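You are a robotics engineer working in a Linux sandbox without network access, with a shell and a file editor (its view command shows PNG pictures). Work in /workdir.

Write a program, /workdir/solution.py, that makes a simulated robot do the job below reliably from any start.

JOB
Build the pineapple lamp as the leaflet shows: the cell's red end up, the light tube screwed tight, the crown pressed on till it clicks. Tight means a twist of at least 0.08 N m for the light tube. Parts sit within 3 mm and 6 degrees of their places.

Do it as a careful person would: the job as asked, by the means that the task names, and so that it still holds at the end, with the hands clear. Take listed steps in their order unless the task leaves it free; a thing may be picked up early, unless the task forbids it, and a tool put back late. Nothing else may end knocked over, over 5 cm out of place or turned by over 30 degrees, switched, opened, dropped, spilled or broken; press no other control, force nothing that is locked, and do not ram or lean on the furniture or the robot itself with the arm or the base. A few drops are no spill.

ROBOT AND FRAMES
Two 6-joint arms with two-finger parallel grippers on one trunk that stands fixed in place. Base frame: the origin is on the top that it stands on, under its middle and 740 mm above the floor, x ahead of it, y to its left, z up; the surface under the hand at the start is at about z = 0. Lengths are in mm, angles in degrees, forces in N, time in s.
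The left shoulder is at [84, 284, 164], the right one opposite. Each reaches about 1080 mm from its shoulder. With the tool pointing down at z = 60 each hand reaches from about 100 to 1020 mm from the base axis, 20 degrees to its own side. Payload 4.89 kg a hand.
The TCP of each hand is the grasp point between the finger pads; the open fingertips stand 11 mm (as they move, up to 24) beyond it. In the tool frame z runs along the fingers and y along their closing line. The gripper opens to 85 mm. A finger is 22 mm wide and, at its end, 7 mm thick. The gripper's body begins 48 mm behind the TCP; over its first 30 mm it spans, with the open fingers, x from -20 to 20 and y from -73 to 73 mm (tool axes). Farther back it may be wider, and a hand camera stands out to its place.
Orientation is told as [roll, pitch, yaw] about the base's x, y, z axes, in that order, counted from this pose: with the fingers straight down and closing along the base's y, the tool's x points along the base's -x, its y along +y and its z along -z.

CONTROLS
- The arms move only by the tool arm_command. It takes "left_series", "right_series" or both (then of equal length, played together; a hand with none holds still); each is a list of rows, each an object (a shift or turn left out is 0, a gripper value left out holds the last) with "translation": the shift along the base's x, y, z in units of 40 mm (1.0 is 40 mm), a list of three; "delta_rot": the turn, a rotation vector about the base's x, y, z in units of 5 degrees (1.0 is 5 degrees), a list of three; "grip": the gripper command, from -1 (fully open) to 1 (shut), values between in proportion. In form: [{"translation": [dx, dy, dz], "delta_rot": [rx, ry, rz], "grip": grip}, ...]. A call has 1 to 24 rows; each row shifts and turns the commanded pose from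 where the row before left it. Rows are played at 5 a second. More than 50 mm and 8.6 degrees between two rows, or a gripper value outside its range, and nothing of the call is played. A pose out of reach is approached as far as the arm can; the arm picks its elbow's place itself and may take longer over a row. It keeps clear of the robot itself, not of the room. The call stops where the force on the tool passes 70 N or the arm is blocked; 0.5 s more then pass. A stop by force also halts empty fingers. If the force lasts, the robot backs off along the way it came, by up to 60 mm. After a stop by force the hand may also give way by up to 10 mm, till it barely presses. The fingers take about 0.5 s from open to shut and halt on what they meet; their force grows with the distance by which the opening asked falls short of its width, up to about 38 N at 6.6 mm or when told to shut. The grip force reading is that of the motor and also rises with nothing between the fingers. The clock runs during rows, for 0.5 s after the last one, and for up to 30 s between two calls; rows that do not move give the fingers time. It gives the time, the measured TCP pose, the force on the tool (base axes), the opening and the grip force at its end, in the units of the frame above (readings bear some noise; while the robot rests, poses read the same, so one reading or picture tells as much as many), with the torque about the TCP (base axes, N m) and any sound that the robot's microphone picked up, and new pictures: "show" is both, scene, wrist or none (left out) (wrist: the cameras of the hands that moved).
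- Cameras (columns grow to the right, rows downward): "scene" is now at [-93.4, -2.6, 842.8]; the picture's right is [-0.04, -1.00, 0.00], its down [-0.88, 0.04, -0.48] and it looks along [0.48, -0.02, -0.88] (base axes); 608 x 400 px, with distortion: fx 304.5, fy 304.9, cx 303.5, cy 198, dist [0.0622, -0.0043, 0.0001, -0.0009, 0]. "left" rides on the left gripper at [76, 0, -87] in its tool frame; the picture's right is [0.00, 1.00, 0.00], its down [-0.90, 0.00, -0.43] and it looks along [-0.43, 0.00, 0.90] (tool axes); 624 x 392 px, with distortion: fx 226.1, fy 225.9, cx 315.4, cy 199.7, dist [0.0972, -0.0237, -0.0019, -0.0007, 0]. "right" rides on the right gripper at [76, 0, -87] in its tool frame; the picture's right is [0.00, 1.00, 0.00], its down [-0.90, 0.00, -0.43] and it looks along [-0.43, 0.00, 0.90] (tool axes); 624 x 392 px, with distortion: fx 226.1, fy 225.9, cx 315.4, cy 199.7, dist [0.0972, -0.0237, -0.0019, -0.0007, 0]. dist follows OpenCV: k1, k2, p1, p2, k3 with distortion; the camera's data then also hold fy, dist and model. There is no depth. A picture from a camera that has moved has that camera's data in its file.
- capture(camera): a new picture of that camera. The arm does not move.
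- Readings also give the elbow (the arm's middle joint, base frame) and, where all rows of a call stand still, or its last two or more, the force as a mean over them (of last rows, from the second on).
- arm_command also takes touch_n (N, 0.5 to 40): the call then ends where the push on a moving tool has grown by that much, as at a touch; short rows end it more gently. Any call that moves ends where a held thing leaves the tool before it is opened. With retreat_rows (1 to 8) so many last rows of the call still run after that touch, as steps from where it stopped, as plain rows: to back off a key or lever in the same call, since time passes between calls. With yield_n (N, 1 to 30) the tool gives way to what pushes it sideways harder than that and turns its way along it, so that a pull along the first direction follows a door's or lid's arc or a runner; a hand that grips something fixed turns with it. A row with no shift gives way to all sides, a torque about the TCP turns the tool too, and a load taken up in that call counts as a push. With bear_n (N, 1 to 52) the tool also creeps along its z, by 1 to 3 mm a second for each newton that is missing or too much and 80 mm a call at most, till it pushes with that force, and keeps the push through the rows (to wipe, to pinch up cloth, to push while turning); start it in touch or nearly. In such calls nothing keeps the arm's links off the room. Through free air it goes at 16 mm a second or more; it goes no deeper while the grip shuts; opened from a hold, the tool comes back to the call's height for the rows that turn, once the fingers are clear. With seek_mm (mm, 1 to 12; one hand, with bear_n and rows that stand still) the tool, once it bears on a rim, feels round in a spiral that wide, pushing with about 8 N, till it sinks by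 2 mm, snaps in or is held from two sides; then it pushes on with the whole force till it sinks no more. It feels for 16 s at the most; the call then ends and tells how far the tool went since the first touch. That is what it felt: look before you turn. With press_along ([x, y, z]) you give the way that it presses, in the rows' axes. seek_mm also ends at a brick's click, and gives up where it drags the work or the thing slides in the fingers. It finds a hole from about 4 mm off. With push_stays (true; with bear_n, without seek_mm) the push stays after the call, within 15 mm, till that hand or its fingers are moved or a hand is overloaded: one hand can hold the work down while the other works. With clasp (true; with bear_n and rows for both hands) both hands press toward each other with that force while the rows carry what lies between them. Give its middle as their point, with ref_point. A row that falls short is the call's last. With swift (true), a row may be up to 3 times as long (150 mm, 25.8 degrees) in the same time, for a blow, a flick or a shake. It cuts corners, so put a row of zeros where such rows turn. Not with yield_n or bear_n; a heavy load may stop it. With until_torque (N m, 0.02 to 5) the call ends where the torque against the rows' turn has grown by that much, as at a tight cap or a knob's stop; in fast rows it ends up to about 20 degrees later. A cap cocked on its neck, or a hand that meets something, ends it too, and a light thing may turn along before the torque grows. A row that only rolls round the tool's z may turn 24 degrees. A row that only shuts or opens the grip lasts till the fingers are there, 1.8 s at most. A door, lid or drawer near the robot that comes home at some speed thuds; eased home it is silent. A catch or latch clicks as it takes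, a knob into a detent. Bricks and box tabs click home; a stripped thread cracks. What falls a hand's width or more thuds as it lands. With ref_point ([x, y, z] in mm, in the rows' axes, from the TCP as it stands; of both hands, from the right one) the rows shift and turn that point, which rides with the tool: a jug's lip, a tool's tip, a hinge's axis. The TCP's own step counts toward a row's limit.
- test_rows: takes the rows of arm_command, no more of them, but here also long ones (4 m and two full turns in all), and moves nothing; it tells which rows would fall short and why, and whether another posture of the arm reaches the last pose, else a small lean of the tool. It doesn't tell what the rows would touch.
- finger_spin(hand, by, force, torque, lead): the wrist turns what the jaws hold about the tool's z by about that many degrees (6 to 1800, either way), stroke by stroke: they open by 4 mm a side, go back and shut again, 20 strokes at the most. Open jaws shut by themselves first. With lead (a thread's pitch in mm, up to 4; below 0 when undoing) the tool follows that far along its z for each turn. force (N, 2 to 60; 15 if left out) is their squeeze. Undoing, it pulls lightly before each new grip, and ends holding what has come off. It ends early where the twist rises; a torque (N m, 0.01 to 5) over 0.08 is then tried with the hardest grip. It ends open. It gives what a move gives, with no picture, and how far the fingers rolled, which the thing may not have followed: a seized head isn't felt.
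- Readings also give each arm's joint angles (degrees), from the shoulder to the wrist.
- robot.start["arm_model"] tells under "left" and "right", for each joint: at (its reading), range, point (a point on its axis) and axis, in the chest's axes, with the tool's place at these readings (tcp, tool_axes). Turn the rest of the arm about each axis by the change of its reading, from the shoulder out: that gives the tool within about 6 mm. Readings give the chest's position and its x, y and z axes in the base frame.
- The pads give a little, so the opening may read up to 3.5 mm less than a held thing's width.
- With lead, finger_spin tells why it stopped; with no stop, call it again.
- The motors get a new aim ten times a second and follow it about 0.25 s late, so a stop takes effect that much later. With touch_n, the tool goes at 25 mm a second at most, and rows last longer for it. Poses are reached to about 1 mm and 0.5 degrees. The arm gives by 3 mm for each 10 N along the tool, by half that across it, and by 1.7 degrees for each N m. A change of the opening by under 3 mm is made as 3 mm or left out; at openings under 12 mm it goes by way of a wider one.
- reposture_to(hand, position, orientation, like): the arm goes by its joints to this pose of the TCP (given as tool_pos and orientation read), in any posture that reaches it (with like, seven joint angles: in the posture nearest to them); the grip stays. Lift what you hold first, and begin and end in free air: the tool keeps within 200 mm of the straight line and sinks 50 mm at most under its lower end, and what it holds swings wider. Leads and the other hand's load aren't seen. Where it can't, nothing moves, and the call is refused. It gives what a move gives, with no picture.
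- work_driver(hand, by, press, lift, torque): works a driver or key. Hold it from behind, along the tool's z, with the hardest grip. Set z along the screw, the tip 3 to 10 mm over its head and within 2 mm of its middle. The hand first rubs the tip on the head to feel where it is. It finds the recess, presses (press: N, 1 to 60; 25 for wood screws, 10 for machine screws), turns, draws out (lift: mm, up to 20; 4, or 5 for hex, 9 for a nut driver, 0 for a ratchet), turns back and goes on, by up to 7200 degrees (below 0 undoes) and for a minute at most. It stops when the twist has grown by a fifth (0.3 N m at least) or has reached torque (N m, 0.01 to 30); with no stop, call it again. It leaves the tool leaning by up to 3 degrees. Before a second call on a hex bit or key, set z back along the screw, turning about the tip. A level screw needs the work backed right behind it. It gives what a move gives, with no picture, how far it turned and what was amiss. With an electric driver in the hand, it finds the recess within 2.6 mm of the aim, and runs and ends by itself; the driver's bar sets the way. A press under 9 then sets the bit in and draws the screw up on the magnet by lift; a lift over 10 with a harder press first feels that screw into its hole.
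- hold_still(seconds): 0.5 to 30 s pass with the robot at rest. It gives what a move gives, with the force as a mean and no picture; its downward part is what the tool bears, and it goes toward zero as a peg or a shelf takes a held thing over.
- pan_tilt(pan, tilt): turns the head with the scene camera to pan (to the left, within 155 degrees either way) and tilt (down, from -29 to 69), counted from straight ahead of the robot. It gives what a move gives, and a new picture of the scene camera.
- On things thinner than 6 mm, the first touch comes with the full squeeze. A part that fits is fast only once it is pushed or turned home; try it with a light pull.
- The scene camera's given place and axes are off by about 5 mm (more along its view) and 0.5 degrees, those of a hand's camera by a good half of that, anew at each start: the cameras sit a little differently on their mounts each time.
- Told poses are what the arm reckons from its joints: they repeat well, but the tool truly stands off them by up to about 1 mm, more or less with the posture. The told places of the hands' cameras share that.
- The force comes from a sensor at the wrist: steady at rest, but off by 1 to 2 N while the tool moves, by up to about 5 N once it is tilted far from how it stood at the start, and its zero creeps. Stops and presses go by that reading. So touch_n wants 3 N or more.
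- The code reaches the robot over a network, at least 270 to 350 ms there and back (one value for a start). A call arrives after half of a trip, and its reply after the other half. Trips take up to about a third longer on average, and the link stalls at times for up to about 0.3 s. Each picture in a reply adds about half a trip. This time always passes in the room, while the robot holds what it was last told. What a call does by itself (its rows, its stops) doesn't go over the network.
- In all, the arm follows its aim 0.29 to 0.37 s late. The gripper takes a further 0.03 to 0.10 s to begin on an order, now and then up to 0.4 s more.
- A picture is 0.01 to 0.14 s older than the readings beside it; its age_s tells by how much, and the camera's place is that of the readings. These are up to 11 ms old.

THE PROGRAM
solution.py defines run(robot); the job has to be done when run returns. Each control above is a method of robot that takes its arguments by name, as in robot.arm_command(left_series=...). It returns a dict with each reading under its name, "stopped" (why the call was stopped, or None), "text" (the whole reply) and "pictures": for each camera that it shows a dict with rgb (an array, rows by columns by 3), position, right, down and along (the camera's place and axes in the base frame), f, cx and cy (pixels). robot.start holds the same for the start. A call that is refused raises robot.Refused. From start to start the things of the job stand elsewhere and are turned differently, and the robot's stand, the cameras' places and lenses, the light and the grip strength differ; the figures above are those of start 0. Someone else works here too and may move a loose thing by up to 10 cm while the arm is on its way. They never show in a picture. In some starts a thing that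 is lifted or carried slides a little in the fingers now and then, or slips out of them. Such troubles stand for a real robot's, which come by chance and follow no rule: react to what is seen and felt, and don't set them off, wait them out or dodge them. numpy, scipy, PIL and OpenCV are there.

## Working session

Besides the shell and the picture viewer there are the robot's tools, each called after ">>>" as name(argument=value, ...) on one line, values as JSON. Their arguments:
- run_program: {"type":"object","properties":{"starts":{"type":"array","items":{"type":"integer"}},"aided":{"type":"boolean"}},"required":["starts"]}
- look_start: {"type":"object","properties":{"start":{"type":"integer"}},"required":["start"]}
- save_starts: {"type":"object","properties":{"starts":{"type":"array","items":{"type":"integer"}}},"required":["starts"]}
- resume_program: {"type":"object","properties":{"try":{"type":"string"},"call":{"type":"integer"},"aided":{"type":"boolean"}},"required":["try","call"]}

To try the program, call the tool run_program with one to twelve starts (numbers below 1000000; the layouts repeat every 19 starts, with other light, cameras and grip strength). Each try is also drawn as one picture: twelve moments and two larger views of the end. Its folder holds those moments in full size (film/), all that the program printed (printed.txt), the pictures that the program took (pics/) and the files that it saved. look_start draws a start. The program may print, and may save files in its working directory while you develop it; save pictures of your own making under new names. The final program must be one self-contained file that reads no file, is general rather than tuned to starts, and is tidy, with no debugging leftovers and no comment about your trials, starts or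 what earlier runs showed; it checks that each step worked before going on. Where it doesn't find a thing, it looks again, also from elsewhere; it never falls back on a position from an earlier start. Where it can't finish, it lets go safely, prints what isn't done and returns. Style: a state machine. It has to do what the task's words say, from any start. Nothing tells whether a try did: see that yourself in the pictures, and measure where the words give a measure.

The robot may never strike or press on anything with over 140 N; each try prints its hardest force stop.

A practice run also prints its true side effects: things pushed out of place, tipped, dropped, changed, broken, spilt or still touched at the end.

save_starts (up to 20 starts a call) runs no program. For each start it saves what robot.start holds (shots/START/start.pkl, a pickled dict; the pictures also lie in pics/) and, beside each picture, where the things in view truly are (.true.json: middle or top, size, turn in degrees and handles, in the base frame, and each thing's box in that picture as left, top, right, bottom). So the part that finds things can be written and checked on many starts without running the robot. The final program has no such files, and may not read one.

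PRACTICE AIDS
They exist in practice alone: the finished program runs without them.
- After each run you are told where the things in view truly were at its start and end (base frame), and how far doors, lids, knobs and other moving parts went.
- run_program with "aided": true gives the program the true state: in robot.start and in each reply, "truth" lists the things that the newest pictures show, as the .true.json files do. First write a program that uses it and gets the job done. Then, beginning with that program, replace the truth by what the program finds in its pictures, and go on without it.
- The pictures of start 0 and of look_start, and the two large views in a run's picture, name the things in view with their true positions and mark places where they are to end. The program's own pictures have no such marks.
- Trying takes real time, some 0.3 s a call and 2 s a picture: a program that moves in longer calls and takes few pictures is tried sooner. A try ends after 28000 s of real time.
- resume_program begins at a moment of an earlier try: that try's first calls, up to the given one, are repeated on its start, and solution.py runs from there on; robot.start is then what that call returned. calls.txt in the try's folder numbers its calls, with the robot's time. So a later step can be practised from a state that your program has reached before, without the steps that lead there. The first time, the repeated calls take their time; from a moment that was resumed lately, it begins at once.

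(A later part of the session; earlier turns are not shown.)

```bash
cd /workdir && cat dev/src/f_table.py dev/src/g_plan.py
```

```text
# ------------------------------------------------------------------------ the map of things

FAIR, GOOD = 0.45, 0.65     # likenesses
SWEEP = [np.array([x, y, 15.0]) for x, y in ((300, 0), (330, 280), (330, -280), (140, 190), (140, -190),
                                             (480, 330), (480, -330), (280, 520), (280, -520))]


class Table:
    """Where the things on the table were last seen."""

    def __init__(self):
        self.poses = {}         # of the foot and the loose parts
        self.lamp = [FOOT]      # the parts that are together
        self.leaflet = frame([300, 0, 0])   # taken to be close by until it is found
        self.leaflet_found = False
        self.held = None        # the part that is in a hand

    def join(self, part):
        self.lamp.append(part)
        del self.poses[part]

    def stacked(self, foot):
        return {part: foot @ frame(UP * part.seat) for part in self.lamp}

    def known(self):
        return {**self.poses, **(self.stacked(self.poses[FOOT]) if FOOT in self.poses else {})}

    def balls(self, without=()):
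        return np.vstack([NO_BALLS, *(carried(pose, part.balls) for part, pose in self.known().items()
                                      if part not in without)])

    def cover(self, view, part, pose=None):
        """What the leaflet, the lamp and a held part take up of a picture in which another part is sought."""
        things = {other: place for other, place in self.known().items()
                  if other is self.held or other in self.lamp and part is not FOOT}
        if part is FOOT and pose is not None:
            things.update(self.stacked(pose))
        things[LEAFLET] = self.leaflet
        things.pop(part, None)
        return view.cover(things)

    def slid(self, view, part, pose, reaches):
        """The pose of a resting part, slid over the table onto its edges in a picture."""
        turns = part is LEAFLET or part.whorl or on_its_side(pose)
        return view.fit(part, lambda numbers: nudged(pose, part.middle(pose), [*numbers[:2], 0], UP * numbers[2]),
                        [40, 40, 30 if turns else 0.1], self.cover(view, part, pose), reaches)

    def sighting(self, view, part, pose, reaches=(8, 4, 3)):
        pose = self.slid(view, part, pose, reaches)
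        return view.likeness(part, pose, self.cover(view, part, pose)), pose

    def guesses(self, view, part):
        """For each patch of a part's colours and each way in which it can rest, the likeliest poses."""
        for point, tilt in product(view.patches(part, self.cover(view, part)), part.tilts):
            rest = part.resting(tilt)
            spot = (point + (view.eye - point) * part.middle(rest)[2] / view.eye[2]) * [1, 1, 0]
            if spot[0] < self.leaflet[0, 3] + BACK_ROW:
                poses = ([frame(spot, UP * yaw) @ rest for yaw in range(0, 360, 15)] if on_its_side(rest)
                         else part.spins(frame(spot) @ rest))
                cover = self.cover(view, part, poses[0])
                overlap, pose = likeliest((view.overlap(part, pose, cover), pose) for pose in poses)
                yield overlap, pose
                if on_its_side(pose):
                    yield overlap, nudged(pose, spot, 0, UP * 180)

    def sightings(self, view, part):
        """Pairs of likeness and pose for the places in a picture where a part may be."""
        guesses = sorted(self.guesses(view, part), key=lambda guess: -guess[0])[:6]
        poses = [pose for overlap, pose in guesses if overlap > 0.2]
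        expected = tilt_of(self.poses[part]) if part in self.poses else part.tilts[0]
        for pose in poses + ([self.poses[part]] if part in self.poses else []):
            distance = norm(view.eye - pose[:3, 3])
            pose = frame(-UP * part.floor(pose)) @ pose
            pose = self.slid(view, part, pose, np.maximum(3, np.array([4000, 2500]) // distance))
            likeness, pose = self.sighting(view, part, pose, (4, 3))
            doubt = 0.02 + (distance / 2200) ** 2    # from afar, tilts look much alike
            yield likeness - doubt * (abs(tilt_of(pose) - expected) > 20), pose

    def believable(self, view, part, likeness, pose):
        """Whether a sighting counts. It takes a good one to call a part moved whose old place is hidden."""
        if part not in self.poses or likeness > GOOD:
            return likeness > FAIR
        old = part.middle(self.poses[part])
        return likeness > FAIR and (norm(old - part.middle(pose)) < 25
                                    or view.sees(old[None], self.balls((part,)))[0])

    def update(self, view):
        """Enters the foot and the loose parts that a picture shows, and returns them."""
        if not self.leaflet_found:
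            self.find_leaflet(view)
        if not self.leaflet_found:
            return []
        likeness, pose = self.sighting(view, LEAFLET, self.leaflet, (20, 10, 4))
        if likeness > max(0.3, view.likeness(LEAFLET, self.leaflet, self.cover(view, LEAFLET))):
            self.leaflet = pose
        sought = [part for part in PARTS if part not in self.lamp[1:] and part is not self.held]
        sightings = [(*sighting, part) for part in sought for sighting in self.sightings(view, part)]
        seen = {}
        for likeness, pose, part in sorted(sightings, key=lambda sighting: -sighting[0]):
            taken = any(norm(part.middle(pose) - other.middle(place)) < 0.6 * (part.radius + other.radius)
                        for other, place in seen.items())
            if part not in seen and not taken and self.believable(view, part, likeness, pose):
                seen[part] = pose
        self.poses.update(seen)
        return list(seen)

    def find_leaflet(self, view):
        cover = view.cover({})
        poses = [frame([x, y, 0], UP * yaw)
                 for x, y, yaw in product(range(240, 700, 30), range(-330, 331, 30), (-12, 0, 12))]
        pose = likeliest((view.overlap(LEAFLET, pose, cover), pose) for pose in poses)[1]
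        likeness, pose = self.sighting(view, LEAFLET, pose, (10, 6, 3, 3))
        if likeness > FAIR:
            self.leaflet, self.leaflet_found = pose, True

    def locate(self, view, part):
        """The pose of a part that should be in a picture."""
        likeness, pose = self.sighting(view, part, self.poses[part])
        if likeness > GOOD:
            self.poses[part] = pose
        elif part not in self.update(view):
            raise Setback(f"the {part.name} is not where it was")
        return self.poses[part]

    def camera_mount(self, views):
        """The correction of a hand camera's pose with which its views of the foot agree."""
        found = []
        for view in views:
            start = self.slid(view, FOOT, self.poses[FOOT], (16, 8))
            cover = self.cover(view, FOOT, start)
            pose = view.fit(FOOT, lambda shift: frame(shift) @ start, [50] * 3, cover)
            found.append(view.edges(FOOT, pose, cover, 3))

        def misfit(numbers):
            foot, mount = frame([*numbers[6:], 0]) @ self.poses[FOOT], frame(numbers[:3], numbers[3:6])
            return np.concatenate([view.misfit(edges, foot, mount) for view, edges in zip(views, found)])

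        if sum(len(edges) > 40 for edges in found) < 3:
            raise Setback("too few pictures show the lamp's foot")
        numbers = np.zeros(8)
        for _ in range(3):
            numbers = settled(misfit, numbers, [12, 12, 30, 1.5, 1.5, 1.5, 100, 100])
        if np.percentile(np.abs(misfit(numbers)), 80) > 1:
            raise Setback("the pictures of the lamp's foot disagree")
        self.poses[FOOT] = frame([*numbers[6:], 0]) @ self.poses[FOOT]
        return frame(numbers[:3], numbers[3:6])

    def in_hand(self, view, tool, held):
        """The held part's pose in the tool frame. It can slide and swivel between the pads."""
        part, cover = self.held, view.cover({})
        pads = UP * (fingertip(part.width) - part.reach)

        def moved(start, numbers):
            x, z, swivel, spin = numbers
            return nudged(start, pads, [x, 0, z], [0, swivel, 0]) @ frame(turn=UP * spin)

        def fitted(start, freedom, reaches):
            pose = view.fit(part, lambda numbers: tool @ moved(start, numbers),
                            [freedom, freedom, 2 * freedom, 20 if part.whorl else 0.1], cover, reaches)
            support, pose = view.support(part, pose, cover, (0, 1)), np.linalg.inv(tool) @ pose
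            slip = norm(apply(pose @ np.linalg.inv(held), pads) - pads) + 50 * norm(pose[:3, 2] - held[:3, 2])
            return support / (1 + slip / 25), pose

        held = max(part.spins(held), key=lambda pose: view.overlap(part, tool @ pose, cover))
        near = fitted(held, 0.2, (5, 3, 3))
        slips = np.vstack([np.zeros(4), np.diag([9, 9, 20, 0])[:3], -np.diag([9, 9, 20, 0])[:3]])
        far = likeliest(fitted(moved(held, slip), 3, (14, 8, 4, 3, 3)) for slip in slips)
        return far[1] if far[0] > near[0] + 0.08 else near[1]

    def on_lamp(self, view, part):
        """The pose of a part on the lamp's axis, or None if it is not there."""
        seat, cover = self.poses[FOOT] @ frame(UP * part.seat), view.cover({})

        def fitted(rise):
            start = max(part.spins(frame(UP * rise) @ seat), key=lambda pose: view.overlap(part, pose, cover))
            pose = view.fit(part, lambda numbers: start @ frame(numbers[:3], UP * numbers[3]),
                            [0.2, 0.2, 20, 20 if part.whorl else 0.1], cover, (5, 3, 3))
            return view.likeness(part, pose, cover), pose

        likeness, pose = likeliest(map(fitted, np.arange(0, part.mouth - part.seat, 5)))
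        return pose if likeness > 0.2 else None

    def places_to_look(self, part):
        """Where the part was last seen, then where those of its colour were, then all over the table."""
        alike = [other for other in self.poses if telling_colours(other) == telling_colours(part)]
        alike.sort(key=lambda other: other is not part)
        return [other.middle(self.poses[other]) * [1, 1, 0] + 15 * UP for other in alike] + SWEEP


def likeliest(sightings):
    return max(sightings, key=lambda sighting: sighting[0])


# -------------------------------------------------------------------------------- planning

YAWS = np.arange(0.0, 360.0, 15.0)
LEANS = (0, 45, -45, 35, -35, 20, -20, 55)
HOVER = 66.0            # over a grasp or a place on the table
OVER_MOUTH = 14.0       # between a held part and the top of the lamp
LEAST_ROOM, GOOD_ROOM, AMPLE_ROOM = 1.0, 10.0, 24.0
WORK_MIDDLE = np.array([310.0, 0.0, 0.0])   # where both arms have the most freedom


class Purpose(Enum):
    FIT = auto()        # put the part on the lamp
    TURN = auto()       # tip it toward upright and set it down
    SHIFT = auto()      # set it down where it is easier to take


def pinched(held):
    """A part's pose in the tool frame once the closing pads have centred and squared it."""
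    on_pads = held[:3, 3] - held[:3, 2] * dot(held[:3, 3], held[:3, 2])
    axis = held[:3, 2] * [1, 0, 1]
    turn = Rotation.align_vectors([axis / norm(axis)], [held[:3, 2]])[0].as_rotvec(degrees=True)
    return nudged(held, on_pads, on_pads * [0, -1, 0], turn)


class Grasp:
    def __init__(self, arm, purpose, stance, pose):
        self.arm, self.purpose, self.stance = arm, purpose, stance
        self.held = np.linalg.inv(tool_pose(stance)) @ pose     # the part's pose in the tool frame

    @property
    def turn(self):
        """The change of lean that would bring the part upright."""
        return wrap(upright_lean(self.held) - self.stance[4])

    @property
    def end_lean(self):
        """The lean with which the part is put down; one that is upside down goes on its side first."""
        if self.purpose is Purpose.SHIFT:
            return self.stance[4]
        return self.stance[4] + (self.turn if abs(self.turn) < 135 else -90)

    @property
    def askew(self):
        """Whether the closing fingers would swivel the part."""
        return abs(self.held[1, 2]) > 0.2

    def suits(self, part):
        if self.purpose is Purpose.SHIFT or self.askew:
            return self.purpose is Purpose.SHIFT
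        if self.purpose is Purpose.FIT:
            return abs(self.turn) < 135 and part.leans[0] - 3 < self.end_lean < part.leans[1] + 3
        return abs(self.turn) > 45 and -48 < self.end_lean < 58


def grasp_stances(part, pose, lean):
    """The stances with a given lean in which the pads close across a resting part's axis."""
    if on_its_side(pose):
        yaws = heading(pose[:3, 2]) + np.array([0, 180, -25, 25, 155, 205])
    else:
        yaws = heading(pose[:3, 1]) + np.arange(0, 360, part.whorl) if part.whorl else YAWS
    point, angle = apply(pose, UP * part.hold), np.radians(abs(lean))
    finger_corner = part.reach * np.cos(angle) + 11 * np.sin(angle)
    point[2] = max(point[2], part.floor(pose) + finger_corner + 2.5)
    return stances_at(point, UP * (fingertip(part.width) - part.reach), yaws, lean)


def over_lamp(part, seated):
    return raised(seated, part.mouth - part.seat + OVER_MOUTH)


def stood_back(stance):
    """The stance moved so far that the held part does not hide what lies below it."""
    return stance + np.r_[(35 + stance[4]) * level(stance[3]), 0, 0]


class Planner:
    """Chooses stances for looking, grasping, setting down and fitting."""

    def __init__(self, arms, table):
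        self.arms, self.table = arms, table     # the builder comes first
        self.refused = []                       # stances that the controller would not take

    def space(self, arm, opening, without=(), load=NO_BALLS):
        return Space(arm.side, opening, self.table.balls(without), self.table.leaflet, load)

    def ranked(self, space, stances, lifts=(0,), least=LEAST_ROOM):
        """Pairs of merit and stance for the stances that have room, the best first."""
        if len(stances) == 0:
            return []
        stances = unwound(space.side, stances)
        room = space.room(stances, lifts)
        for side, stance in self.refused:
            if side == space.side:
                room[span(stances * [1, 1, 0, 1, 1], stance * [1, 1, 0, 1, 1]) < 20] = 0
        merit = (np.minimum(room, AMPLE_ROOM) - 0.03 * np.abs(posture(space.side, stances)[0][:, 5])
                 - 0.1 * np.abs(stances[:, 4]))
        return [(merit[k], stances[k]) for k in np.argsort(-merit) if room[k] > least]

    def lookouts(self, arm, point, lean=0, distance=100):
        """Stances from which the hand camera has a free view of a point."""
        stances = stances_at(point, UP * distance, YAWS, lean)
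        space = self.space(arm, FULL_OPENING)
        stances = stances[space.measure(stances)[1] > TRAVEL_HEIGHT]
        return [stance for _, stance in self.ranked(space, stances, least=GOOD_ROOM)]

    def seatings(self, arm, part, held):
        """Stances that hold a part in its place in the lamp."""
        seat = self.table.poses[FOOT][:3, 3] + UP * part.seat
        space = self.space(arm, part.gape, (part, *self.table.lamp))
        stances = stances_at(seat, held[:3, 3], YAWS, upright_lean(held))
        lifts = np.linspace(0, part.mouth - part.seat + HOVER, 4)
        return [stance for _, stance in self.ranked(space, stances, lifts)
                if space.room(stood_back(over_lamp(part, stance)))[0] > LEAST_ROOM]

    def choose_builder(self):
        """Puts first the arm that has the most ways to fit the part for which it has the fewest."""
        def merit(arm):
            ways = []
            for part in ORDER:
                held = np.linalg.inv(tool_pose(grasp_stances(part, np.eye(4), part.leans[0])[0]))
                ways.append(len(self.seatings(arm, part, held)))
            return min(ways) + np.mean(ways)
        self.arms.sort(key=merit, reverse=True)

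    def grasps(self, part, pose, purpose, least):
        """The grasps of a resting part that serve a purpose, the best first."""
        found = []
        stances = np.vstack([grasp_stances(part, pose, lean) for lean in LEANS])
        stances = stances[[Grasp(None, purpose, stance, pose).suits(part) for stance in stances]]
        for arm in self.arms[:1] if purpose is Purpose.FIT else self.arms:
            space = self.space(arm, part.gape, (part,))
            for merit, stance in self.ranked(space, stances, (0, HOVER / 2, HOVER), least):
                grasp = Grasp(arm, purpose, stance, pose)
                found.append((merit + 8 * (arm is self.arms[0]) - 20 * grasp.askew, grasp))
        return [grasp for _, grasp in sorted(found, key=lambda pair: -pair[0])]

    def free_spots(self, part):
        """Spots on the table with room for a part, the handiest first."""
        spots = WORK_MIDDLE + np.array([[x, y, 0] for x in range(-120, 161, 40) for y in range(-240, 241, 40)])
        room = np.minimum(distance_to(self.table.balls((part,)) * [1, 1, 0, 1], spots),
                          -apply(np.linalg.inv(self.table.leaflet), spots)[:, 0])
        room -= max(part.radius, part.height / 2)
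        merit = np.minimum(room, 50) - 0.15 * norm(spots - WORK_MIDDLE)
        return [spots[k] for k in np.argsort(-merit) if room[k] > 8]

    def put_stance(self, part, grasp):
        """A stance that sets the part down nearer to being fitted than it was, or None."""
        space = self.space(grasp.arm, part.gape, (part,))
        for spot in self.free_spots(part)[:20]:
            stances = stances_at(spot, part.middle(grasp.held), YAWS[::2], grasp.end_lean)
            stances = raised(stances, -part.floor(tool_pose(stances[0]) @ grasp.held))
            for _, stance in self.ranked(space, stances, (0, HOVER), GOOD_ROOM):
                if any(self.grasps(part, tool_pose(stance) @ grasp.held, purpose, GOOD_ROOM + 6)
                       for purpose in (Purpose.FIT, Purpose.TURN)):
                    return stance
        return None

    def choose_grasp(self, part):
        """The most direct way to get a part onto the lamp; a tight one only if there is no other."""
        for least, purpose in product((GOOD_ROOM, LEAST_ROOM), Purpose):
            for grasp in self.grasps(part, self.table.poses[part], purpose, least)[:4]:
                if (self.seatings(grasp.arm, part, grasp.held) if purpose is Purpose.FIT
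                        else self.put_stance(part, grasp) is not None):
                    return grasp
        self.refused.clear()
        raise Setback(f"there is no room to take the {part.name}")

    def grasp_on_lamp(self, part):
        arm, pose = self.arms[0], self.table.poses[part]
        space = self.space(arm, part.gape, (part, *self.table.lamp))
        for _, stance in self.ranked(space, grasp_stances(part, pose, part.leans[0]), (0, HOVER, 2 * HOVER)):
            return Grasp(arm, Purpose.FIT, stance, pose)
        raise Setback(f"there is no room to take hold of the {part.name} again")

    def stroke(self, arm):
        """The least and the most yaw through which the hand can spin where it stands."""
        space = self.space(arm, TUBE.gape, (TUBE, *self.table.lamp))
        ends = []
        for sign in (-1, 1):
            stances = arm.stance + np.outer(sign * np.arange(0, 145, 5), [0, 0, 0, 1, 0])
            room = space.room(stances)
            ends.append(stances[np.cumprod(room >= min(room[0], TRAVEL_ROOM)).sum() - 1, 3])
        return ends
```

```bash
cd /workdir && cat dev/src/h_job.py; cat dev/harness.py
```

```text
# --------------------------------------------------------------------------------- the job

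PITCH = 2.0             # of the tube's thread
THREAD_LENGTH = 6.0
TIGHT = 0.17            # twist to which the tube is turned; the job asks for 0.08
BEARING = 8.0           # pressing down on the tube keeps the foot from turning along
SEAT_TOLERANCE = 2.5
MOST_SETBACKS = 8       # for each part
MOST_STEPS = 600


def screwed(stance, angle):
    """A stance turned clockwise down the tube's thread."""
    return stance - np.array([0, 0, PITCH * angle / 360, angle, 0])


class State(Enum):
    CLEAR = auto()      # take both arms out of the head camera's view
    SURVEY = auto()     # map the table with the head camera
    CALIBRATE = auto()  # find how the builder's camera truly sits on its hand
    FIND = auto()       # locate the next part with a hand camera
    PICK = auto()       # choose a grasp and take the part
    SET_DOWN = auto()   # put it where, or how, it can be taken for fitting
    ALIGN = auto()      # carry it over the lamp and measure both
    INSERT = auto()     # lower it into its place
    SCREW = auto()      # turn the tube tight
    PRESS = auto()      # push a part home
    RELEASE = auto()
    VERIFY = auto()     # see that the part sits in its place
    REGRIP = auto()     # take hold again of a part that sits too high
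    RECOVER = auto()
    FINISH = auto()
    GIVE_UP = auto()
    END = auto()


class Job:
    """The state machine. Each state has a method of its name, which returns the next state."""

    def __init__(self, robot):
        self.robot = robot
        self.arms = [Arm(robot, "left"), Arm(robot, "right")]
        self.table = Table()
        self.planner = Planner(self.arms, self.table)
        self.arm = self.arms[0]     # the only arm that may be out of its parking place
        self.grasp = None           # while a part is held
        self.seated = None          # the stance that holds the part in its place
        self.entered = False        # whether the part is on the lamp
        self.secured = False        # whether it was screwed tight or pressed home there
        self.setbacks = Counter()

    @property
    def part(self):
        return next((part for part in ORDER if part not in self.table.lamp), None)

    def run(self):
        state = State.CLEAR
        for _ in range(MOST_STEPS):
            state = self.step(state)
            if state is State.END:
                return
        self.give_up()

    def step(self, state):
        try:
            return getattr(self, state.name.lower())()
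        except (Setback, self.robot.Refused) as trouble:
            if isinstance(trouble, NoWay) and len(self.planner.refused) % 8:
                return state
            return self.set_back(trouble, State.RECOVER)

    def set_back(self, trouble, remedy):
        print(f"Setback: {trouble}")
        self.setbacks[self.part] += 1
        return remedy if self.setbacks[self.part] <= MOST_SETBACKS else State.GIVE_UP

    # Helpers

    def travel(self, goal, *onward):
        """Goes round all obstacles to a goal, provided that the arm could go on from there."""
        arm, load, without = self.arm, NO_BALLS, ()
        if span(arm.stance, goal) < 2:
            return
        if self.grasp:
            load, without = carried(self.grasp.held, self.part.balls), (self.part,)
        way = self.planner.space(arm, arm.opening, without, load).route(arm.stance, goal)
        if way is None or not arm.can_move(*way, *onward):
            self.planner.refused.append((arm.side, goal))
            raise NoWay(f"the {arm.side} arm cannot get there")
        arm.move(*way)
        arm.trim()

    def park(self):
        self.travel(parked(self.arm.side))

    def use(self, arm):
        if arm is not self.arm:
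            self.park()
            self.arm = arm
        return arm

    def view(self, pan=None):
        """A new picture from the working hand or, with a pan, from the head."""
        arm, table = self.arm, self.table
        table.held = self.part if self.grasp else None
        if self.grasp:
            table.poses[self.part] = arm.pose @ self.grasp.held
        balls = np.vstack([arm_balls(each.side, each.stance, each.opening) for each in self.arms])
        if pan is None:
            return View(self.robot.capture(camera=arm.side)["pictures"][arm.side], balls, arm.mount)
        return View(self.robot.pan_tilt(pan=pan, tilt=65)["pictures"]["scene"], balls)

    def overviews(self):
        """Pictures of the whole table: from the head and, if those do not serve, from the hands."""
        self.park()
        for pan in (0, 25, -25):
            yield self.view(pan)
        for arm, lean in product([self.arm] if self.grasp else self.arms, (-25, 15)):
            self.use(arm)
            self.travel(overlook(arm.side, lean))
            yield self.view()

    def look_at(self, point, leans=(0, -20, 20)):
        """A close picture of a point from whichever hand can take one, or None."""
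        for arm in self.arms:
            for lean in leans:
                for stance in self.planner.lookouts(arm, point, lean)[:1]:
                    self.use(arm)
                    self.travel(stance)
                    arm.grip(FULL_OPENING)
                    return self.view()
        return None

    def holding(self):
        return abs(self.arm.opening - self.part.width) < 3.5

    def check_hold(self):
        if not self.holding():
            raise Setback(f"the {self.part.name} is not between the pads")

    def take(self, grasp):
        """Lowers the open hand round the part and shuts it."""
        if self.arm.feel(grasp.stance, step=5):
            raise Setback(f"the fingers met something on the way to the {self.part.name}")
        self.arm.grip(0)
        self.check_hold()
        grasp.held = pinched(np.linalg.inv(self.arm.pose) @ self.table.poses[self.part])
        self.grasp = grasp

    def let_go(self, lift=HOVER):
        self.arm.grip(self.part.gape)
        self.grasp = None
        self.arm.move(raised(self.arm.stance, lift), step=20)

    def gap(self):
        """How far the held part is above its seat."""
        return self.arm.pose[2, 3] - self.seated[2]

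    # States

    def clear(self):
        for arm in self.arms:
            place = parked(arm.side)
            high = raised(arm.stance, place[2] - arm.stance[2])
            arm.move(high, *swing(arm.side, high, place), place)
        return State.SURVEY

    def survey(self):
        if not any(FOOT in self.table.update(view) for view in self.overviews()):
            raise Setback("the leaflet and the lamp's foot are not both in view")
        if not self.arms[0].calibrated:
            return State.CALIBRATE
        if self.grasp:
            return State.ALIGN if self.grasp.purpose is Purpose.FIT else State.SET_DOWN
        return State.VERIFY if self.entered else State.FIND

    def calibrate(self):
        self.planner.choose_builder()
        arm, views, taken = self.use(self.arms[0]), [], []
        arm.grip(FULL_OPENING)
        for lean, distance in ((0, 140), (0, 60), (20, 70), (0, 60), (45, 130), (0, 60)):
            stances = self.planner.lookouts(arm, FOOT.middle(self.table.poses[FOOT]), lean, distance)
            if stances:
                stance = max(stances, key=lambda new: min([100, *(abs(wrap(new[3] - old[3]))
                                                                  for old in taken if old[4] == lean)]))
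                self.travel(stance)
                taken.append(stance)
                views.append(self.view())
                self.table.update(views[-1])
        arm.mount = self.table.camera_mount(views)
        arm.calibrated = True
        return State.FIND

    def find(self):
        for point in self.table.places_to_look(self.part):
            view = self.look_at(point)
            if view and self.part in self.table.update(view):
                return State.PICK
        raise Setback(f"the {self.part.name} is nowhere to be seen")

    def pick(self):
        part = self.part
        grasp = self.planner.choose_grasp(part)
        arm = self.use(grasp.arm)
        arm.grip(part.gape)
        self.travel(raised(grasp.stance, HOVER), grasp.stance)
        if part not in self.table.update(self.view()):
            raise Setback(f"the {part.name} is not where it was")
        pose = self.table.poses[part]
        stance = min(unwound(arm.side, grasp_stances(part, pose, grasp.stance[4])),
                     key=lambda new: span(new, grasp.stance))
        moved, grasp = span(stance, grasp.stance) > 12, Grasp(arm, grasp.purpose, stance, pose)
        if moved or not grasp.suits(part) or self.planner.space(arm, part.gape, (part,)).room(stance)[0] < 0:
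            return State.PICK
        arm.move(raised(stance, HOVER - 20), rest=0)
        self.take(grasp)
        arm.move(raised(stance, HOVER), step=20, rest=0)
        self.check_hold()
        return State.ALIGN if grasp.purpose is Purpose.FIT else State.SET_DOWN

    def set_down(self):
        arm, part, grasp = self.arm, self.part, self.grasp
        stance = self.planner.put_stance(part, grasp)
        if stance is None:
            raise Setback(f"there is no room to set the {part.name} down")
        self.travel(raised(stance, HOVER), stance)
        self.check_hold()
        view, before = self.view(), grasp.end_lean
        self.table.update(view)
        grasp.held = self.table.in_hand(view, arm.pose, grasp.held)
        if abs(grasp.end_lean - before) > 3 or self.planner.space(arm, part.gape, (part,)).room(stance)[0] < 0:
            return State.SET_DOWN
        if not (arm.feel(raised(stance, 8), step=5) or arm.feel(raised(stance, -5), step=2)):
            raise Setback(f"the {part.name} did not meet the table")
        self.table.poses[part] = arm.pose @ grasp.held
        self.let_go()
        return State.FIND

    def align(self):
        arm, part, grasp = self.arm, self.part, self.grasp
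        seatings = self.planner.seatings(arm, part, grasp.held)
        if not seatings:
            raise Setback(f"there is no room to fit the {part.name}")
        above = over_lamp(part, seatings[0])
        self.travel(stood_back(above), above, seatings[0])
        self.check_hold()
        view = self.view()
        grasp.held = self.table.in_hand(view, arm.pose, grasp.held)
        seat = self.table.locate(view, FOOT)[:3, 3] + UP * part.seat
        stance = stances_at(seat, grasp.held[:3, 3], [seatings[0][3]], upright_lean(grasp.held))[0]
        if span(stance, seatings[0]) > 20:
            return State.ALIGN
        self.seated = stance
        return State.INSERT

    def insert(self):
        arm, part, aim = self.arm, self.part, self.seated
        height = part.mouth - part.seat + OVER_MOUTH
        for shift in np.vstack([np.zeros(3), circle(1.2, 0, 6), circle(2.4, 0, 10)]):
            self.seated = aim + np.r_[shift, 0, 0]
            arm.move(raised(self.seated, height), step=20)
            if not arm.feel(raised(self.seated, -8)):
                raise Setback(f"the {part.name} did not meet the lamp")
            self.check_hold()
            if self.gap() < max(6.5, 0.4 * (part.mouth - part.seat)):
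                self.entered = True
                return State.SCREW if part is TUBE else State.PRESS
            height = self.gap() + 3
            arm.move(raised(self.seated, height), rest=0)
        self.grasp.purpose = Purpose.TURN   # stand it on the table for a new grasp
        raise Setback(f"the {part.name} does not go in")

    def screw(self):
        arm, turned = self.arm, 0.0
        low, high = self.planner.stroke(arm)
        top = raised(self.seated, self.gap())
        arm.rest()
        slack = arm.twist
        while turned < 360 * THREAD_LENGTH / PITCH + 720:
            stroke = arm.stance[3] - low
            arm.move(arm.bearing(BEARING), step=2, rest=0)
            if arm.move(screwed(arm.stance, stroke), turn=12, rest=0, until_torque=0.08):
                arm.move(arm.bearing(BEARING), step=2, rest=0)
                for _ in range(min(20, int((arm.stance[3] - low) / 2))):
                    arm.move(screwed(arm.bearing(BEARING), 2), rest=2)
                    if arm.twist - slack > TIGHT:
                        return State.RELEASE
            turned += max(stroke - (arm.stance[3] - low), 60)
            arm.grip(TUBE.gape)
            arm.move(raised(arm.stance, BEARING * GIVE), rest=0)
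            arm.trim()
            arm.move(np.r_[top[:2], top[2] - min(THREAD_LENGTH, PITCH * turned / 360), high, top[4]], turn=22)
            arm.grip(0)
            self.check_hold()
        raise Setback("the light tube does not come tight")

    def press(self):
        arm, part = self.arm, self.part
        most = 55 if part is CROWN else 30
        while arm.push < most and arm.stance[2] > self.seated[2] - 0.4 * most:
            home = arm.clicked if part is CROWN else self.gap() < 1 and arm.push > 5
            if home:
                return State.RELEASE
            arm.move(raised(arm.stance, -1.5))
            self.check_hold()
        if part is CROWN:
            raise Setback("the leaf crown did not click")
        return State.RELEASE

    def release(self):
        arm, part = self.arm, self.part
        if arm.push > 2 * BEARING:
            arm.move(arm.bearing(2))
        self.table.poses[part] = self.table.poses[FOOT] @ frame(UP * part.seat)
        self.secured = True
        self.let_go(part.mouth - part.seat + HOVER)
        return State.VERIFY

    def verify(self):
        part = self.part
        view = self.look_at(self.table.poses[FOOT][:3, 3] + UP * (part.seat + part.height), (-25, 0, 20))
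        if view is None:
            raise Setback("no hand camera can see the lamp")
        self.table.locate(view, FOOT)
        pose = self.table.on_lamp(view, part)
        if pose is None:
            self.entered = self.secured = False
            raise Setback(f"the {part.name} is not on the lamp")
        self.table.poses[part] = pose
        if not self.secured or pose[2, 3] > part.seat + SEAT_TOLERANCE:
            return self.set_back(f"the {part.name} is not home", State.REGRIP)
        print(f"The {part.name} is fitted.")
        self.table.join(part)
        self.entered = self.secured = False
        self.planner.refused.clear()
        return State.FIND if self.part else State.FINISH

    def regrip(self):
        arm, part = self.use(self.arms[0]), self.part
        grasp = self.planner.grasp_on_lamp(part)
        self.seated = raised(grasp.stance, part.seat - self.table.poses[part][2, 3])
        arm.grip(part.gape)
        self.travel(raised(self.seated, part.mouth - part.seat + HOVER), grasp.stance)
        self.take(grasp)
        return State.SCREW if part is TUBE else State.PRESS

    def recover(self):
        arm, part = self.arm, self.part
        arm.rest()
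        if self.grasp:
            self.table.poses[part] = arm.pose @ self.grasp.held
            if self.entered or not self.holding():
                self.grasp = None
        if part and not self.grasp:
            arm.grip(part.gape)
        arm.move(raised(arm.stance, np.clip(220 - arm.stance[2], 0, 150)), step=15)
        return State.SURVEY if part else State.FINISH

    def finish(self):
        self.park()
        print("The lamp is built.")
        return State.END

    def give_up(self):
        missing = [part.name for part in ORDER if part not in self.table.lamp]
        print("Not done: " + ("fitting the " + ", ".join(missing) if missing else "parking the arm"))
        with suppress(Setback, self.robot.Refused):
            if self.grasp and not self.entered:
                self.grasp.purpose = Purpose.SHIFT
                self.set_down()
        with suppress(Setback, self.robot.Refused):
            if self.grasp and not self.entered:
                self.arm.feel(raised(self.arm.stance, -self.arm.stance[2]))
        with suppress(Setback, self.robot.Refused):
            if self.part:
                self.let_go(2 * HOVER)
            self.park()
        return State.END


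def run(robot):
    Job(robot).run()


# ---- development harness
import pickle, time, traceback
np.set_printoptions(precision=2,suppress=True,linewidth=200)
TRUTH={}; VIEWS=[]; CALLS=[0]; LOG=[None]; LAST=[None]; STATE=['']
NAMES={'lamp foot':'FOOT','lamp cell':'CELL','light tube':'TUBE','orange crystal ring':'ORANGE','yellow crystal ring':'YELLOW','green crystal ring':'GREEN','leaf collar':'COLLAR','leaf crown':'CROWN','leaflet':'LEAFLET'}
def log(*a): print(*a,file=LOG[0],flush=True)
def true_pose(t):
    n=NAMES[t['name']]; c=np.array(t['centre'],float)
    if n=='LEAFLET': return frame(c*[1,1,0],UP*(t['yaw']+90))@frame([-96.5,0,0])
    h={'FOOT':33,'CELL':50,'TUBE':94,'COLLAR':20,'CROWN':60}.get(n,24)
    if t['tilt']<45: T=frame(c,UP*t['yaw'])
    elif n=='CROWN': T=frame(c,UP*t['yaw'])@frame(turn=[t['tilt'],0,0])
    else: T=frame(c,UP*t['yaw'])@frame(turn=[0,t['tilt'],0])
    return T@frame([0,0,-h/2])
def tp(part):
    for k,v in NAMES.items():
        if globals()[v] is part and k in TRUTH: return true_pose(TRUTH[k])
class Spy:
    def __init__(s,r):
        s._r=r; s.start=r.start; s.Refused=r.Refused; s._truth(r.start)
    def _truth(s,r):
        for t in r.get('truth') or []:
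            o=TRUTH.get(t['name'])
            if t['name'] in NAMES and (o is None or norm(np.subtract(o['centre'],t['centre']))>1.5 or abs(o['tilt']-t['tilt'])>1): log('      truth',t['name'],t['centre'],t['yaw'],t['tilt'],t['foot_top_z'])
            TRUTH[t['name']]=t
    def __getattr__(s,n):
        f=getattr(s._r,n)
        def g(**k):
            CALLS[0]+=1; r=f(**k); s._truth(r)
            for p in (r.get('pictures') or {}).values(): LAST[0]=p
            if n=='arm_command':
                h='left' if 'left_series' in k else 'right'; rows=k[h+'_series']
                log(f'   {CALLS[0]} t{r["time_s"]:.0f} {h[0]} n{len(rows)}',*[f'{a}={b}' for a,b in k.items() if 'series' not in a],r[h+'_tool_pos'],r[h+'_orientation'],'F',r[h+'_contact_force'],'T',r[h+'_ft_torque'],'o',r[h+'_opening'],r[h+'_grip_force'],r.get('heard') or '',(r['stopped'] or '')[:110])
            elif n=='test_rows' and 'fall short' in r['text']: log('   test',r['text'][:400])
            return r
        return g
_step=Job.step
def step(self,state):
    log('==',state.name,self.part and self.part.name,f'cpu {time.process_time():.0f}')
    STATE[0]=state.name; return _step(self,state)
Job.step=step
_view=Job.view
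def view(self,pan=None):
    v=_view(self,pan); n=len(VIEWS); VIEWS.append(0); hand=self.arm.side if pan is None else None
    pickle.dump(dict(picture=LAST[0],hand=hand,arms={a.side:(a.stance,a.pose,a.opening) for a in self.arms},truth=dict(TRUTH),id=n,call=CALLS[0],tag=STATE[0],part=self.part and self.part.name,lamp=[p.name for p in self.table.lamp],held=self.grasp and self.grasp.held,mount=self.arm.mount if hand else np.eye(4),poses={p.name:T for p,T in self.table.poses.items()},leaflet=self.table.leaflet),open(f'v{n:03d}.pkl','wb'))
    log('   view',n,hand); return v
Job.view=view
def show(p,T): return f'{p.name} {p.middle(T).round(1)} t{tilt_of(T):.0f} h{heading(T[:3,2]):.0f}'
def wrapm(cls,name,after):
    f=getattr(cls,name)
    def g(self,*a):
        before=dict(getattr(self,'poses',{})); r=f(self,*a); after(self,r,before,*a); return r
    setattr(cls,name,g)
wrapm(Table,'update',lambda s,r,b,v:log('   update',len(r),'leaflet',s.leaflet[:2,3].round(),[show(p,s.poses[p]) for p in r if p not in b or norm(p.middle(b[p])-p.middle(s.poses[p]))>6 or norm(b[p][:3,2]-s.poses[p][:3,2])>.2]))
wrapm(Table,'locate',lambda s,r,b,v,p:log('   locate',show(p,r)))
wrapm(Table,'camera_mount',lambda s,r,b,v:log('   mount',len(v),r[:3,3],Rotation.from_matrix(r[:3,:3]).as_rotvec(degrees=True),s.poses[FOOT][:2,3]))
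wrapm(Table,'in_hand',lambda s,r,b,v,t,h:log('   in_hand',s.held.name,r[:3,3],'slip',r[:3,3]-h[:3,3],round(upright_lean(r)-upright_lean(h),1),'%.2f'%v.support(s.held,t@r,v.cover({}),(0,1))))
wrapm(Table,'on_lamp',lambda s,r,b,v,p:log('   on_lamp',p.name,r is not None and '%.1f %.2f'%(r[2,3]-p.seat,v.likeness(p,r,v.cover({})))))
wrapm(Planner,'choose_grasp',lambda s,r,b,p:log('   grasp',r.arm.side,r.purpose.name,r.stance.round(),round(r.end_lean)))
wrapm(Job,'set_back',lambda s,r,b,t,m:log('!!',t))
wrapm(Job,'gap',lambda s,r,b:log('   gap %.1f'%r))
def run(robot):
    LOG[0]=open('log.txt','w'); t=time.time()
    try: Job(Spy(robot)).run()
    except Exception: print(traceback.format_exc()[-1200:])
    print(f'calls {CALLS[0]} real {time.time()-t:.0f} cpu {time.process_time():.0f}')
```

>>> run_program(starts=[100,101,30,102])

```text
start 100: the program ran to its end; ended at 524 s after 277 calls; force stops 0; side effects: none; picture: runs/018_start100/film.png
truly, at the start (base frame, mm): lamp foot middle [178.0, 85.0, 17.0], turned 66.0 degrees; lamp cell middle [114.0, 224.0, 25.0], turned -120.0 degrees; yellow crystal ring middle [308.0, 63.0, 12.0], turned -107.0 degrees; green crystal ring middle [240.0, -165.0, 12.0], turned 21.0 degrees; leaf collar middle [355.0, 201.0, 10.0], turned 8.0 degrees; light tube middle [331.0, -20.0, 15.0], turned -167.0 degrees; leaf crown middle [387.0, -196.0, 15.0], turned -167.0 degrees; leaflet middle [558.0, -3.0, 133.0], turned -93.0 degrees; sealed bead pot middle [600.0, -460.0, 39.0], turned -90.0 degrees
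truly, at the end (base frame, mm): lamp foot middle [179.0, 87.0, 17.0], turned 67.0 degrees; orange crystal ring middle [179.0, 87.0, 36.0], turned 16.0 degrees; yellow crystal ring middle [180.0, 87.0, 60.0], turned -92.0 degrees; green crystal ring middle [179.0, 87.0, 84.0], turned 70.0 degrees; leaf collar middle [179.0, 86.0, 106.0], turned 15.0 degrees; leaf crown middle [179.0, 87.0, 137.0], turned -29.0 degrees
The cell is fitted.
The light tube is fitted.
The orange ring is fitted.
The yellow ring is fitted.
Setback: the right arm stopped: stopped in row 4 (right hand): the held thing left the tool; the commanded pose is now the measured one
The green ring is fitted.
The leaf collar is fitted.
The leaf crown is fitted.
The lamp is built.
calls 277 real 524 cpu 37

start 101: the program ran to its end; ended at 556 s after 298 calls; force stops 0; side effects: none; picture: runs/018_start101/film.png
truly, at the start (base frame, mm): lamp foot middle [305.0, 81.0, 17.0], turned 134.0 degrees; lamp cell middle [206.0, 118.0, 25.0], turned -72.0 degrees; orange crystal ring middle [421.0, -331.0, 12.0], turned -119.0 degrees; yellow crystal ring middle [302.0, -136.0, 12.0], turned 152.0 degrees; green crystal ring middle [265.0, -49.0, 12.0], turned 7.0 degrees; leaf collar middle [429.0, 4.0, 10.0], turned -125.0 degrees; light tube middle [243.0, 256.0, 15.0], turned 145.0 degrees; leaf crown middle [110.0, -247.0, 15.0], turned 159.0 degrees; leaflet middle [616.0, 38.0, 133.0], turned -86.0 degrees; sealed bead pot middle [710.0, 410.0, 39.0], turned -90.0 degrees
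truly, at the end (base frame, mm): lamp foot middle [306.0, 81.0, 17.0], turned 132.0 degrees; orange crystal ring middle [306.0, 81.0, 36.0], turned -70.0 degrees; yellow crystal ring middle [306.0, 80.0, 60.0], turned 169.0 degrees; green crystal ring middle [306.0, 80.0, 84.0], turned 7.0 degrees; leaf collar middle [306.0, 80.0, 106.0], turned -135.0 degrees; leaf crown middle [306.0, 81.0, 137.0], turned -45.0 degrees
The cell is fitted.
The light tube is fitted.
The orange ring is fitted.
Setback: the yellow ring is not between the pads
The yellow ring is fitted.
The green ring is fitted.
The leaf collar is fitted.
The leaf crown is fitted.
The lamp is built.
calls 298 real 553 cpu 42

start 30: the program ran to its end; ended at 637 s after 332 calls; force stops 1, the hardest at 89 N; side effects: none; picture: runs/018_start30/film.png
truly, at the start (base frame, mm): lamp foot middle [122.0, 83.0, 17.0], turned 109.0 degrees; lamp cell middle [269.0, 117.0, 25.0], turned 131.0 degrees; orange crystal ring middle [251.0, -186.0, 12.0], turned 53.0 degrees; yellow crystal ring middle [278.0, 29.0, 12.0], turned 48.0 degrees; green crystal ring middle [111.0, -62.0, 12.0], turned 119.0 degrees; leaf collar middle [141.0, 243.0, 10.0], turned 16.0 degrees; leaf crown middle [26.0, -162.0, 15.0], turned 48.0 degrees; sealed bead pot middle [560.0, 510.0, 39.0], turned -90.0 degrees; sealed bead pot middle [540.0, 600.0, 39.0], turned -90.0 degrees; leaflet middle [456.0, 155.0, 133.0], turned -93.0 degrees; sealed bead pot middle [550.0, -360.0, 39.0], turned -90.0 degrees
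truly, at the end (base frame, mm): lamp foot middle [165.0, 165.0, 17.0], turned 114.0 degrees; orange crystal ring middle [165.0, 166.0, 36.0], turned 99.0 degrees; yellow crystal ring middle [165.0, 165.0, 60.0], turned 70.0 degrees; green crystal ring middle [165.0, 165.0, 84.0], turned 75.0 degrees; leaf collar middle [165.0, 164.0, 106.0], turned -75.0 degrees; leaf crown middle [165.0, 165.0, 137.0], turned -30.0 degrees
Setback: the right arm stopped: stopped in row 17 (right hand): the force on the tool passed its limit at 89 N (the readings are from after the stop); the commanded pose is now the measured one
The cell is fitted.
The light tube is fitted.
The orange ring is fitted.
The yellow ring is fitted.
The green ring is fitted.
The leaf collar is fitted.
The leaf crown is fitted.
The lamp is built.
calls 332 real 662 cpu 45

start 102: the program ran to its end; ended at 565 s after 295 calls; force stops 0; side effects: none; picture: runs/018_start102/film.png
truly, at the start (base frame, mm): lamp foot middle [297.0, 126.0, 17.0], turned 52.0 degrees; lamp cell middle [335.0, 336.0, 25.0], turned -158.0 degrees; orange crystal ring middle [255.0, -157.0, 12.0], turned 111.0 degrees; yellow crystal ring middle [359.0, -1.0, 12.0], turned 38.0 degrees; green crystal ring middle [355.0, 256.0, 12.0], turned -140.0 degrees; leaf collar middle [167.0, 109.0, 10.0], turned -103.0 degrees; leaf crown middle [89.0, 48.0, 15.0], turned 169.0 degrees; leaflet middle [554.0, 223.0, 133.0], turned -93.0 degrees; sealed bead pot middle [640.0, 650.0, 39.0], turned -90.0 degrees; sealed bead pot middle [660.0, 560.0, 39.0], turned -90.0 degrees
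truly, at the end (base frame, mm): lamp foot middle [297.0, 125.0, 17.0], turned 56.0 degrees; orange crystal ring middle [297.0, 125.0, 36.0], turned 140.0 degrees; yellow crystal ring middle [297.0, 125.0, 60.0], turned 52.0 degrees; green crystal ring middle [297.0, 125.0, 84.0], turned -166.0 degrees; leaf collar middle [297.0, 125.0, 106.0], turned -120.0 degrees; leaf crown middle [297.0, 125.0, 137.0], turned 125.0 degrees
The cell is fitted.
The light tube is fitted.
The orange ring is fitted.
The yellow ring is fitted.
The green ring is fitted.
The leaf collar is fitted.
The leaf crown is fitted.
The lamp is built.
calls 295 real 550 cpu 38
```

```bash
cd /workdir && grep -n -B28 -A22 '!!' runs/018_start30/log.txt | cut -c1-260 | head -90
```

```text
1-== CLEAR cell cpu 1
2-   1 t6 l n24 [25.2, 850.5, 380.1] [0.1, -0.1, 104.9] F [0.2, -0.3, 0.4] T [0.06, 0.03, 0.01] o 85.1 0.0  
3-   2 t8 l n8 [-190.5, 770.1, 379.9] [-0.1, -0.1, 139.8] F [0.1, -0.3, 0.0] T [0.05, 0.01, 0.0] o 85.1 0.0  
4-   3 t13 r n24 [631.5, -438.0, 378.9] [-3.2, -0.8, -33.4] F [0.9, 1.4, 0.2] T [-0.11, 0.08, 0.02] o 85.1 0.1  stopped in row 17 (right hand): the force on the tool passed its limit at 89 N (the readings are from after th
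5:!! the right arm stopped: stopped in row 17 (right hand): the force on the tool passed its limit at 89 N (the readings are from after the stop); the commanded pose is now the measured one
6-== RECOVER cell cpu 1
7-   4 t14 l n3 [-190.0, 770.3, 379.7] [0.0, -0.1, 139.8] F [-0.3, -0.3, 0.1] T [0.04, -0.04, 0.01] o 85.1 0.1  
8-   5 t16 l n1 [-190.0, 770.3, 379.6] [0.0, -0.1, 139.8] F [-0.2, -0.2, 0.0] T [0.04, -0.03, 0.01] o 32.4 0.0  
9-   6 t17 l n2 [-190.0, 770.3, 379.6] [0.0, -0.1, 139.8] F [-0.3, -0.2, -0.2] T [0.03, -0.04, 0.0] o 32.4 0.1  
10-== SURVEY cell cpu 1
11-   view 0 None
12-   update 0 leaflet [300.   0.] []
13-   view 1 None
14-   update 0 leaflet [300.   0.] []
15-   view 2 None
16-   update 0 leaflet [300.   0.] []
17-   11 t31 l n24 [347.7, 268.0, 399.6] [-0.2, -21.3, 9.6] F [-0.3, 0.5, -0.2] T [-0.04, -0.03, -0.01] o 32.4 0.2  
18-   12 t33 l n5 [229.5, 149.5, 399.6] [0.1, -25.1, -15.2] F [0.6, 0.5, -0.3] T [-0.05, 0.08, -0.03] o 32.4 0.0  
19-   view 3 left
20-   update 3 leaflet [363. 159.] ['orange ring [ 252.3 -186.1   12. ] t0 h0', 'yellow ring [277.5  27.8  12. ] t0 h0', 'cell [268.3 115.9  24. ] t0 h0']
21-   15 t37 l n6 [229.0, 150.2, 399.9] [-0.3, 15.0, -15.2] F [-0.8, -0.4, -1.0] T [0.07, -0.07, -0.02] o 32.4 0.0  
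22-   view 4 left
23-   update 8 leaflet [359. 159.] ['green ring [110.4 -60.8  12. ] t0 h0', 'lamp foot [121.7  83.3  12. ] t0 h0', 'light tube [215.  377.1  15. ] t90 h65', 'leaf collar [139.2 242.1   9.1] t0 h0', 'leaf crown [  27.8 -162.5   14.8] t84 h-42']
24-== CALIBRATE cell cpu 6
25-   18 t46 l n24 [-146.9, 765.3, 381.2] [0.0, 0.8, 134.0] F [-0.4, -0.4, -0.2] T [0.06, -0.05, 0.01] o 32.4 0.0  
26-   19 t48 l n2 [-190.0, 769.2, 379.7] [-0.1, 0.1, 139.7] F [0.0, 0.0, -0.2] T [0.01, 0.0, 0.01] o 32.4 0.0  
27-   21 t53 r n18 [121.2, 83.6, 151.8] [0.9, 0.2, 74.6] F [0.0, 0.1, 0.1] T [-0.01, 0.0, 0.0] o 85.1 0.0  
```

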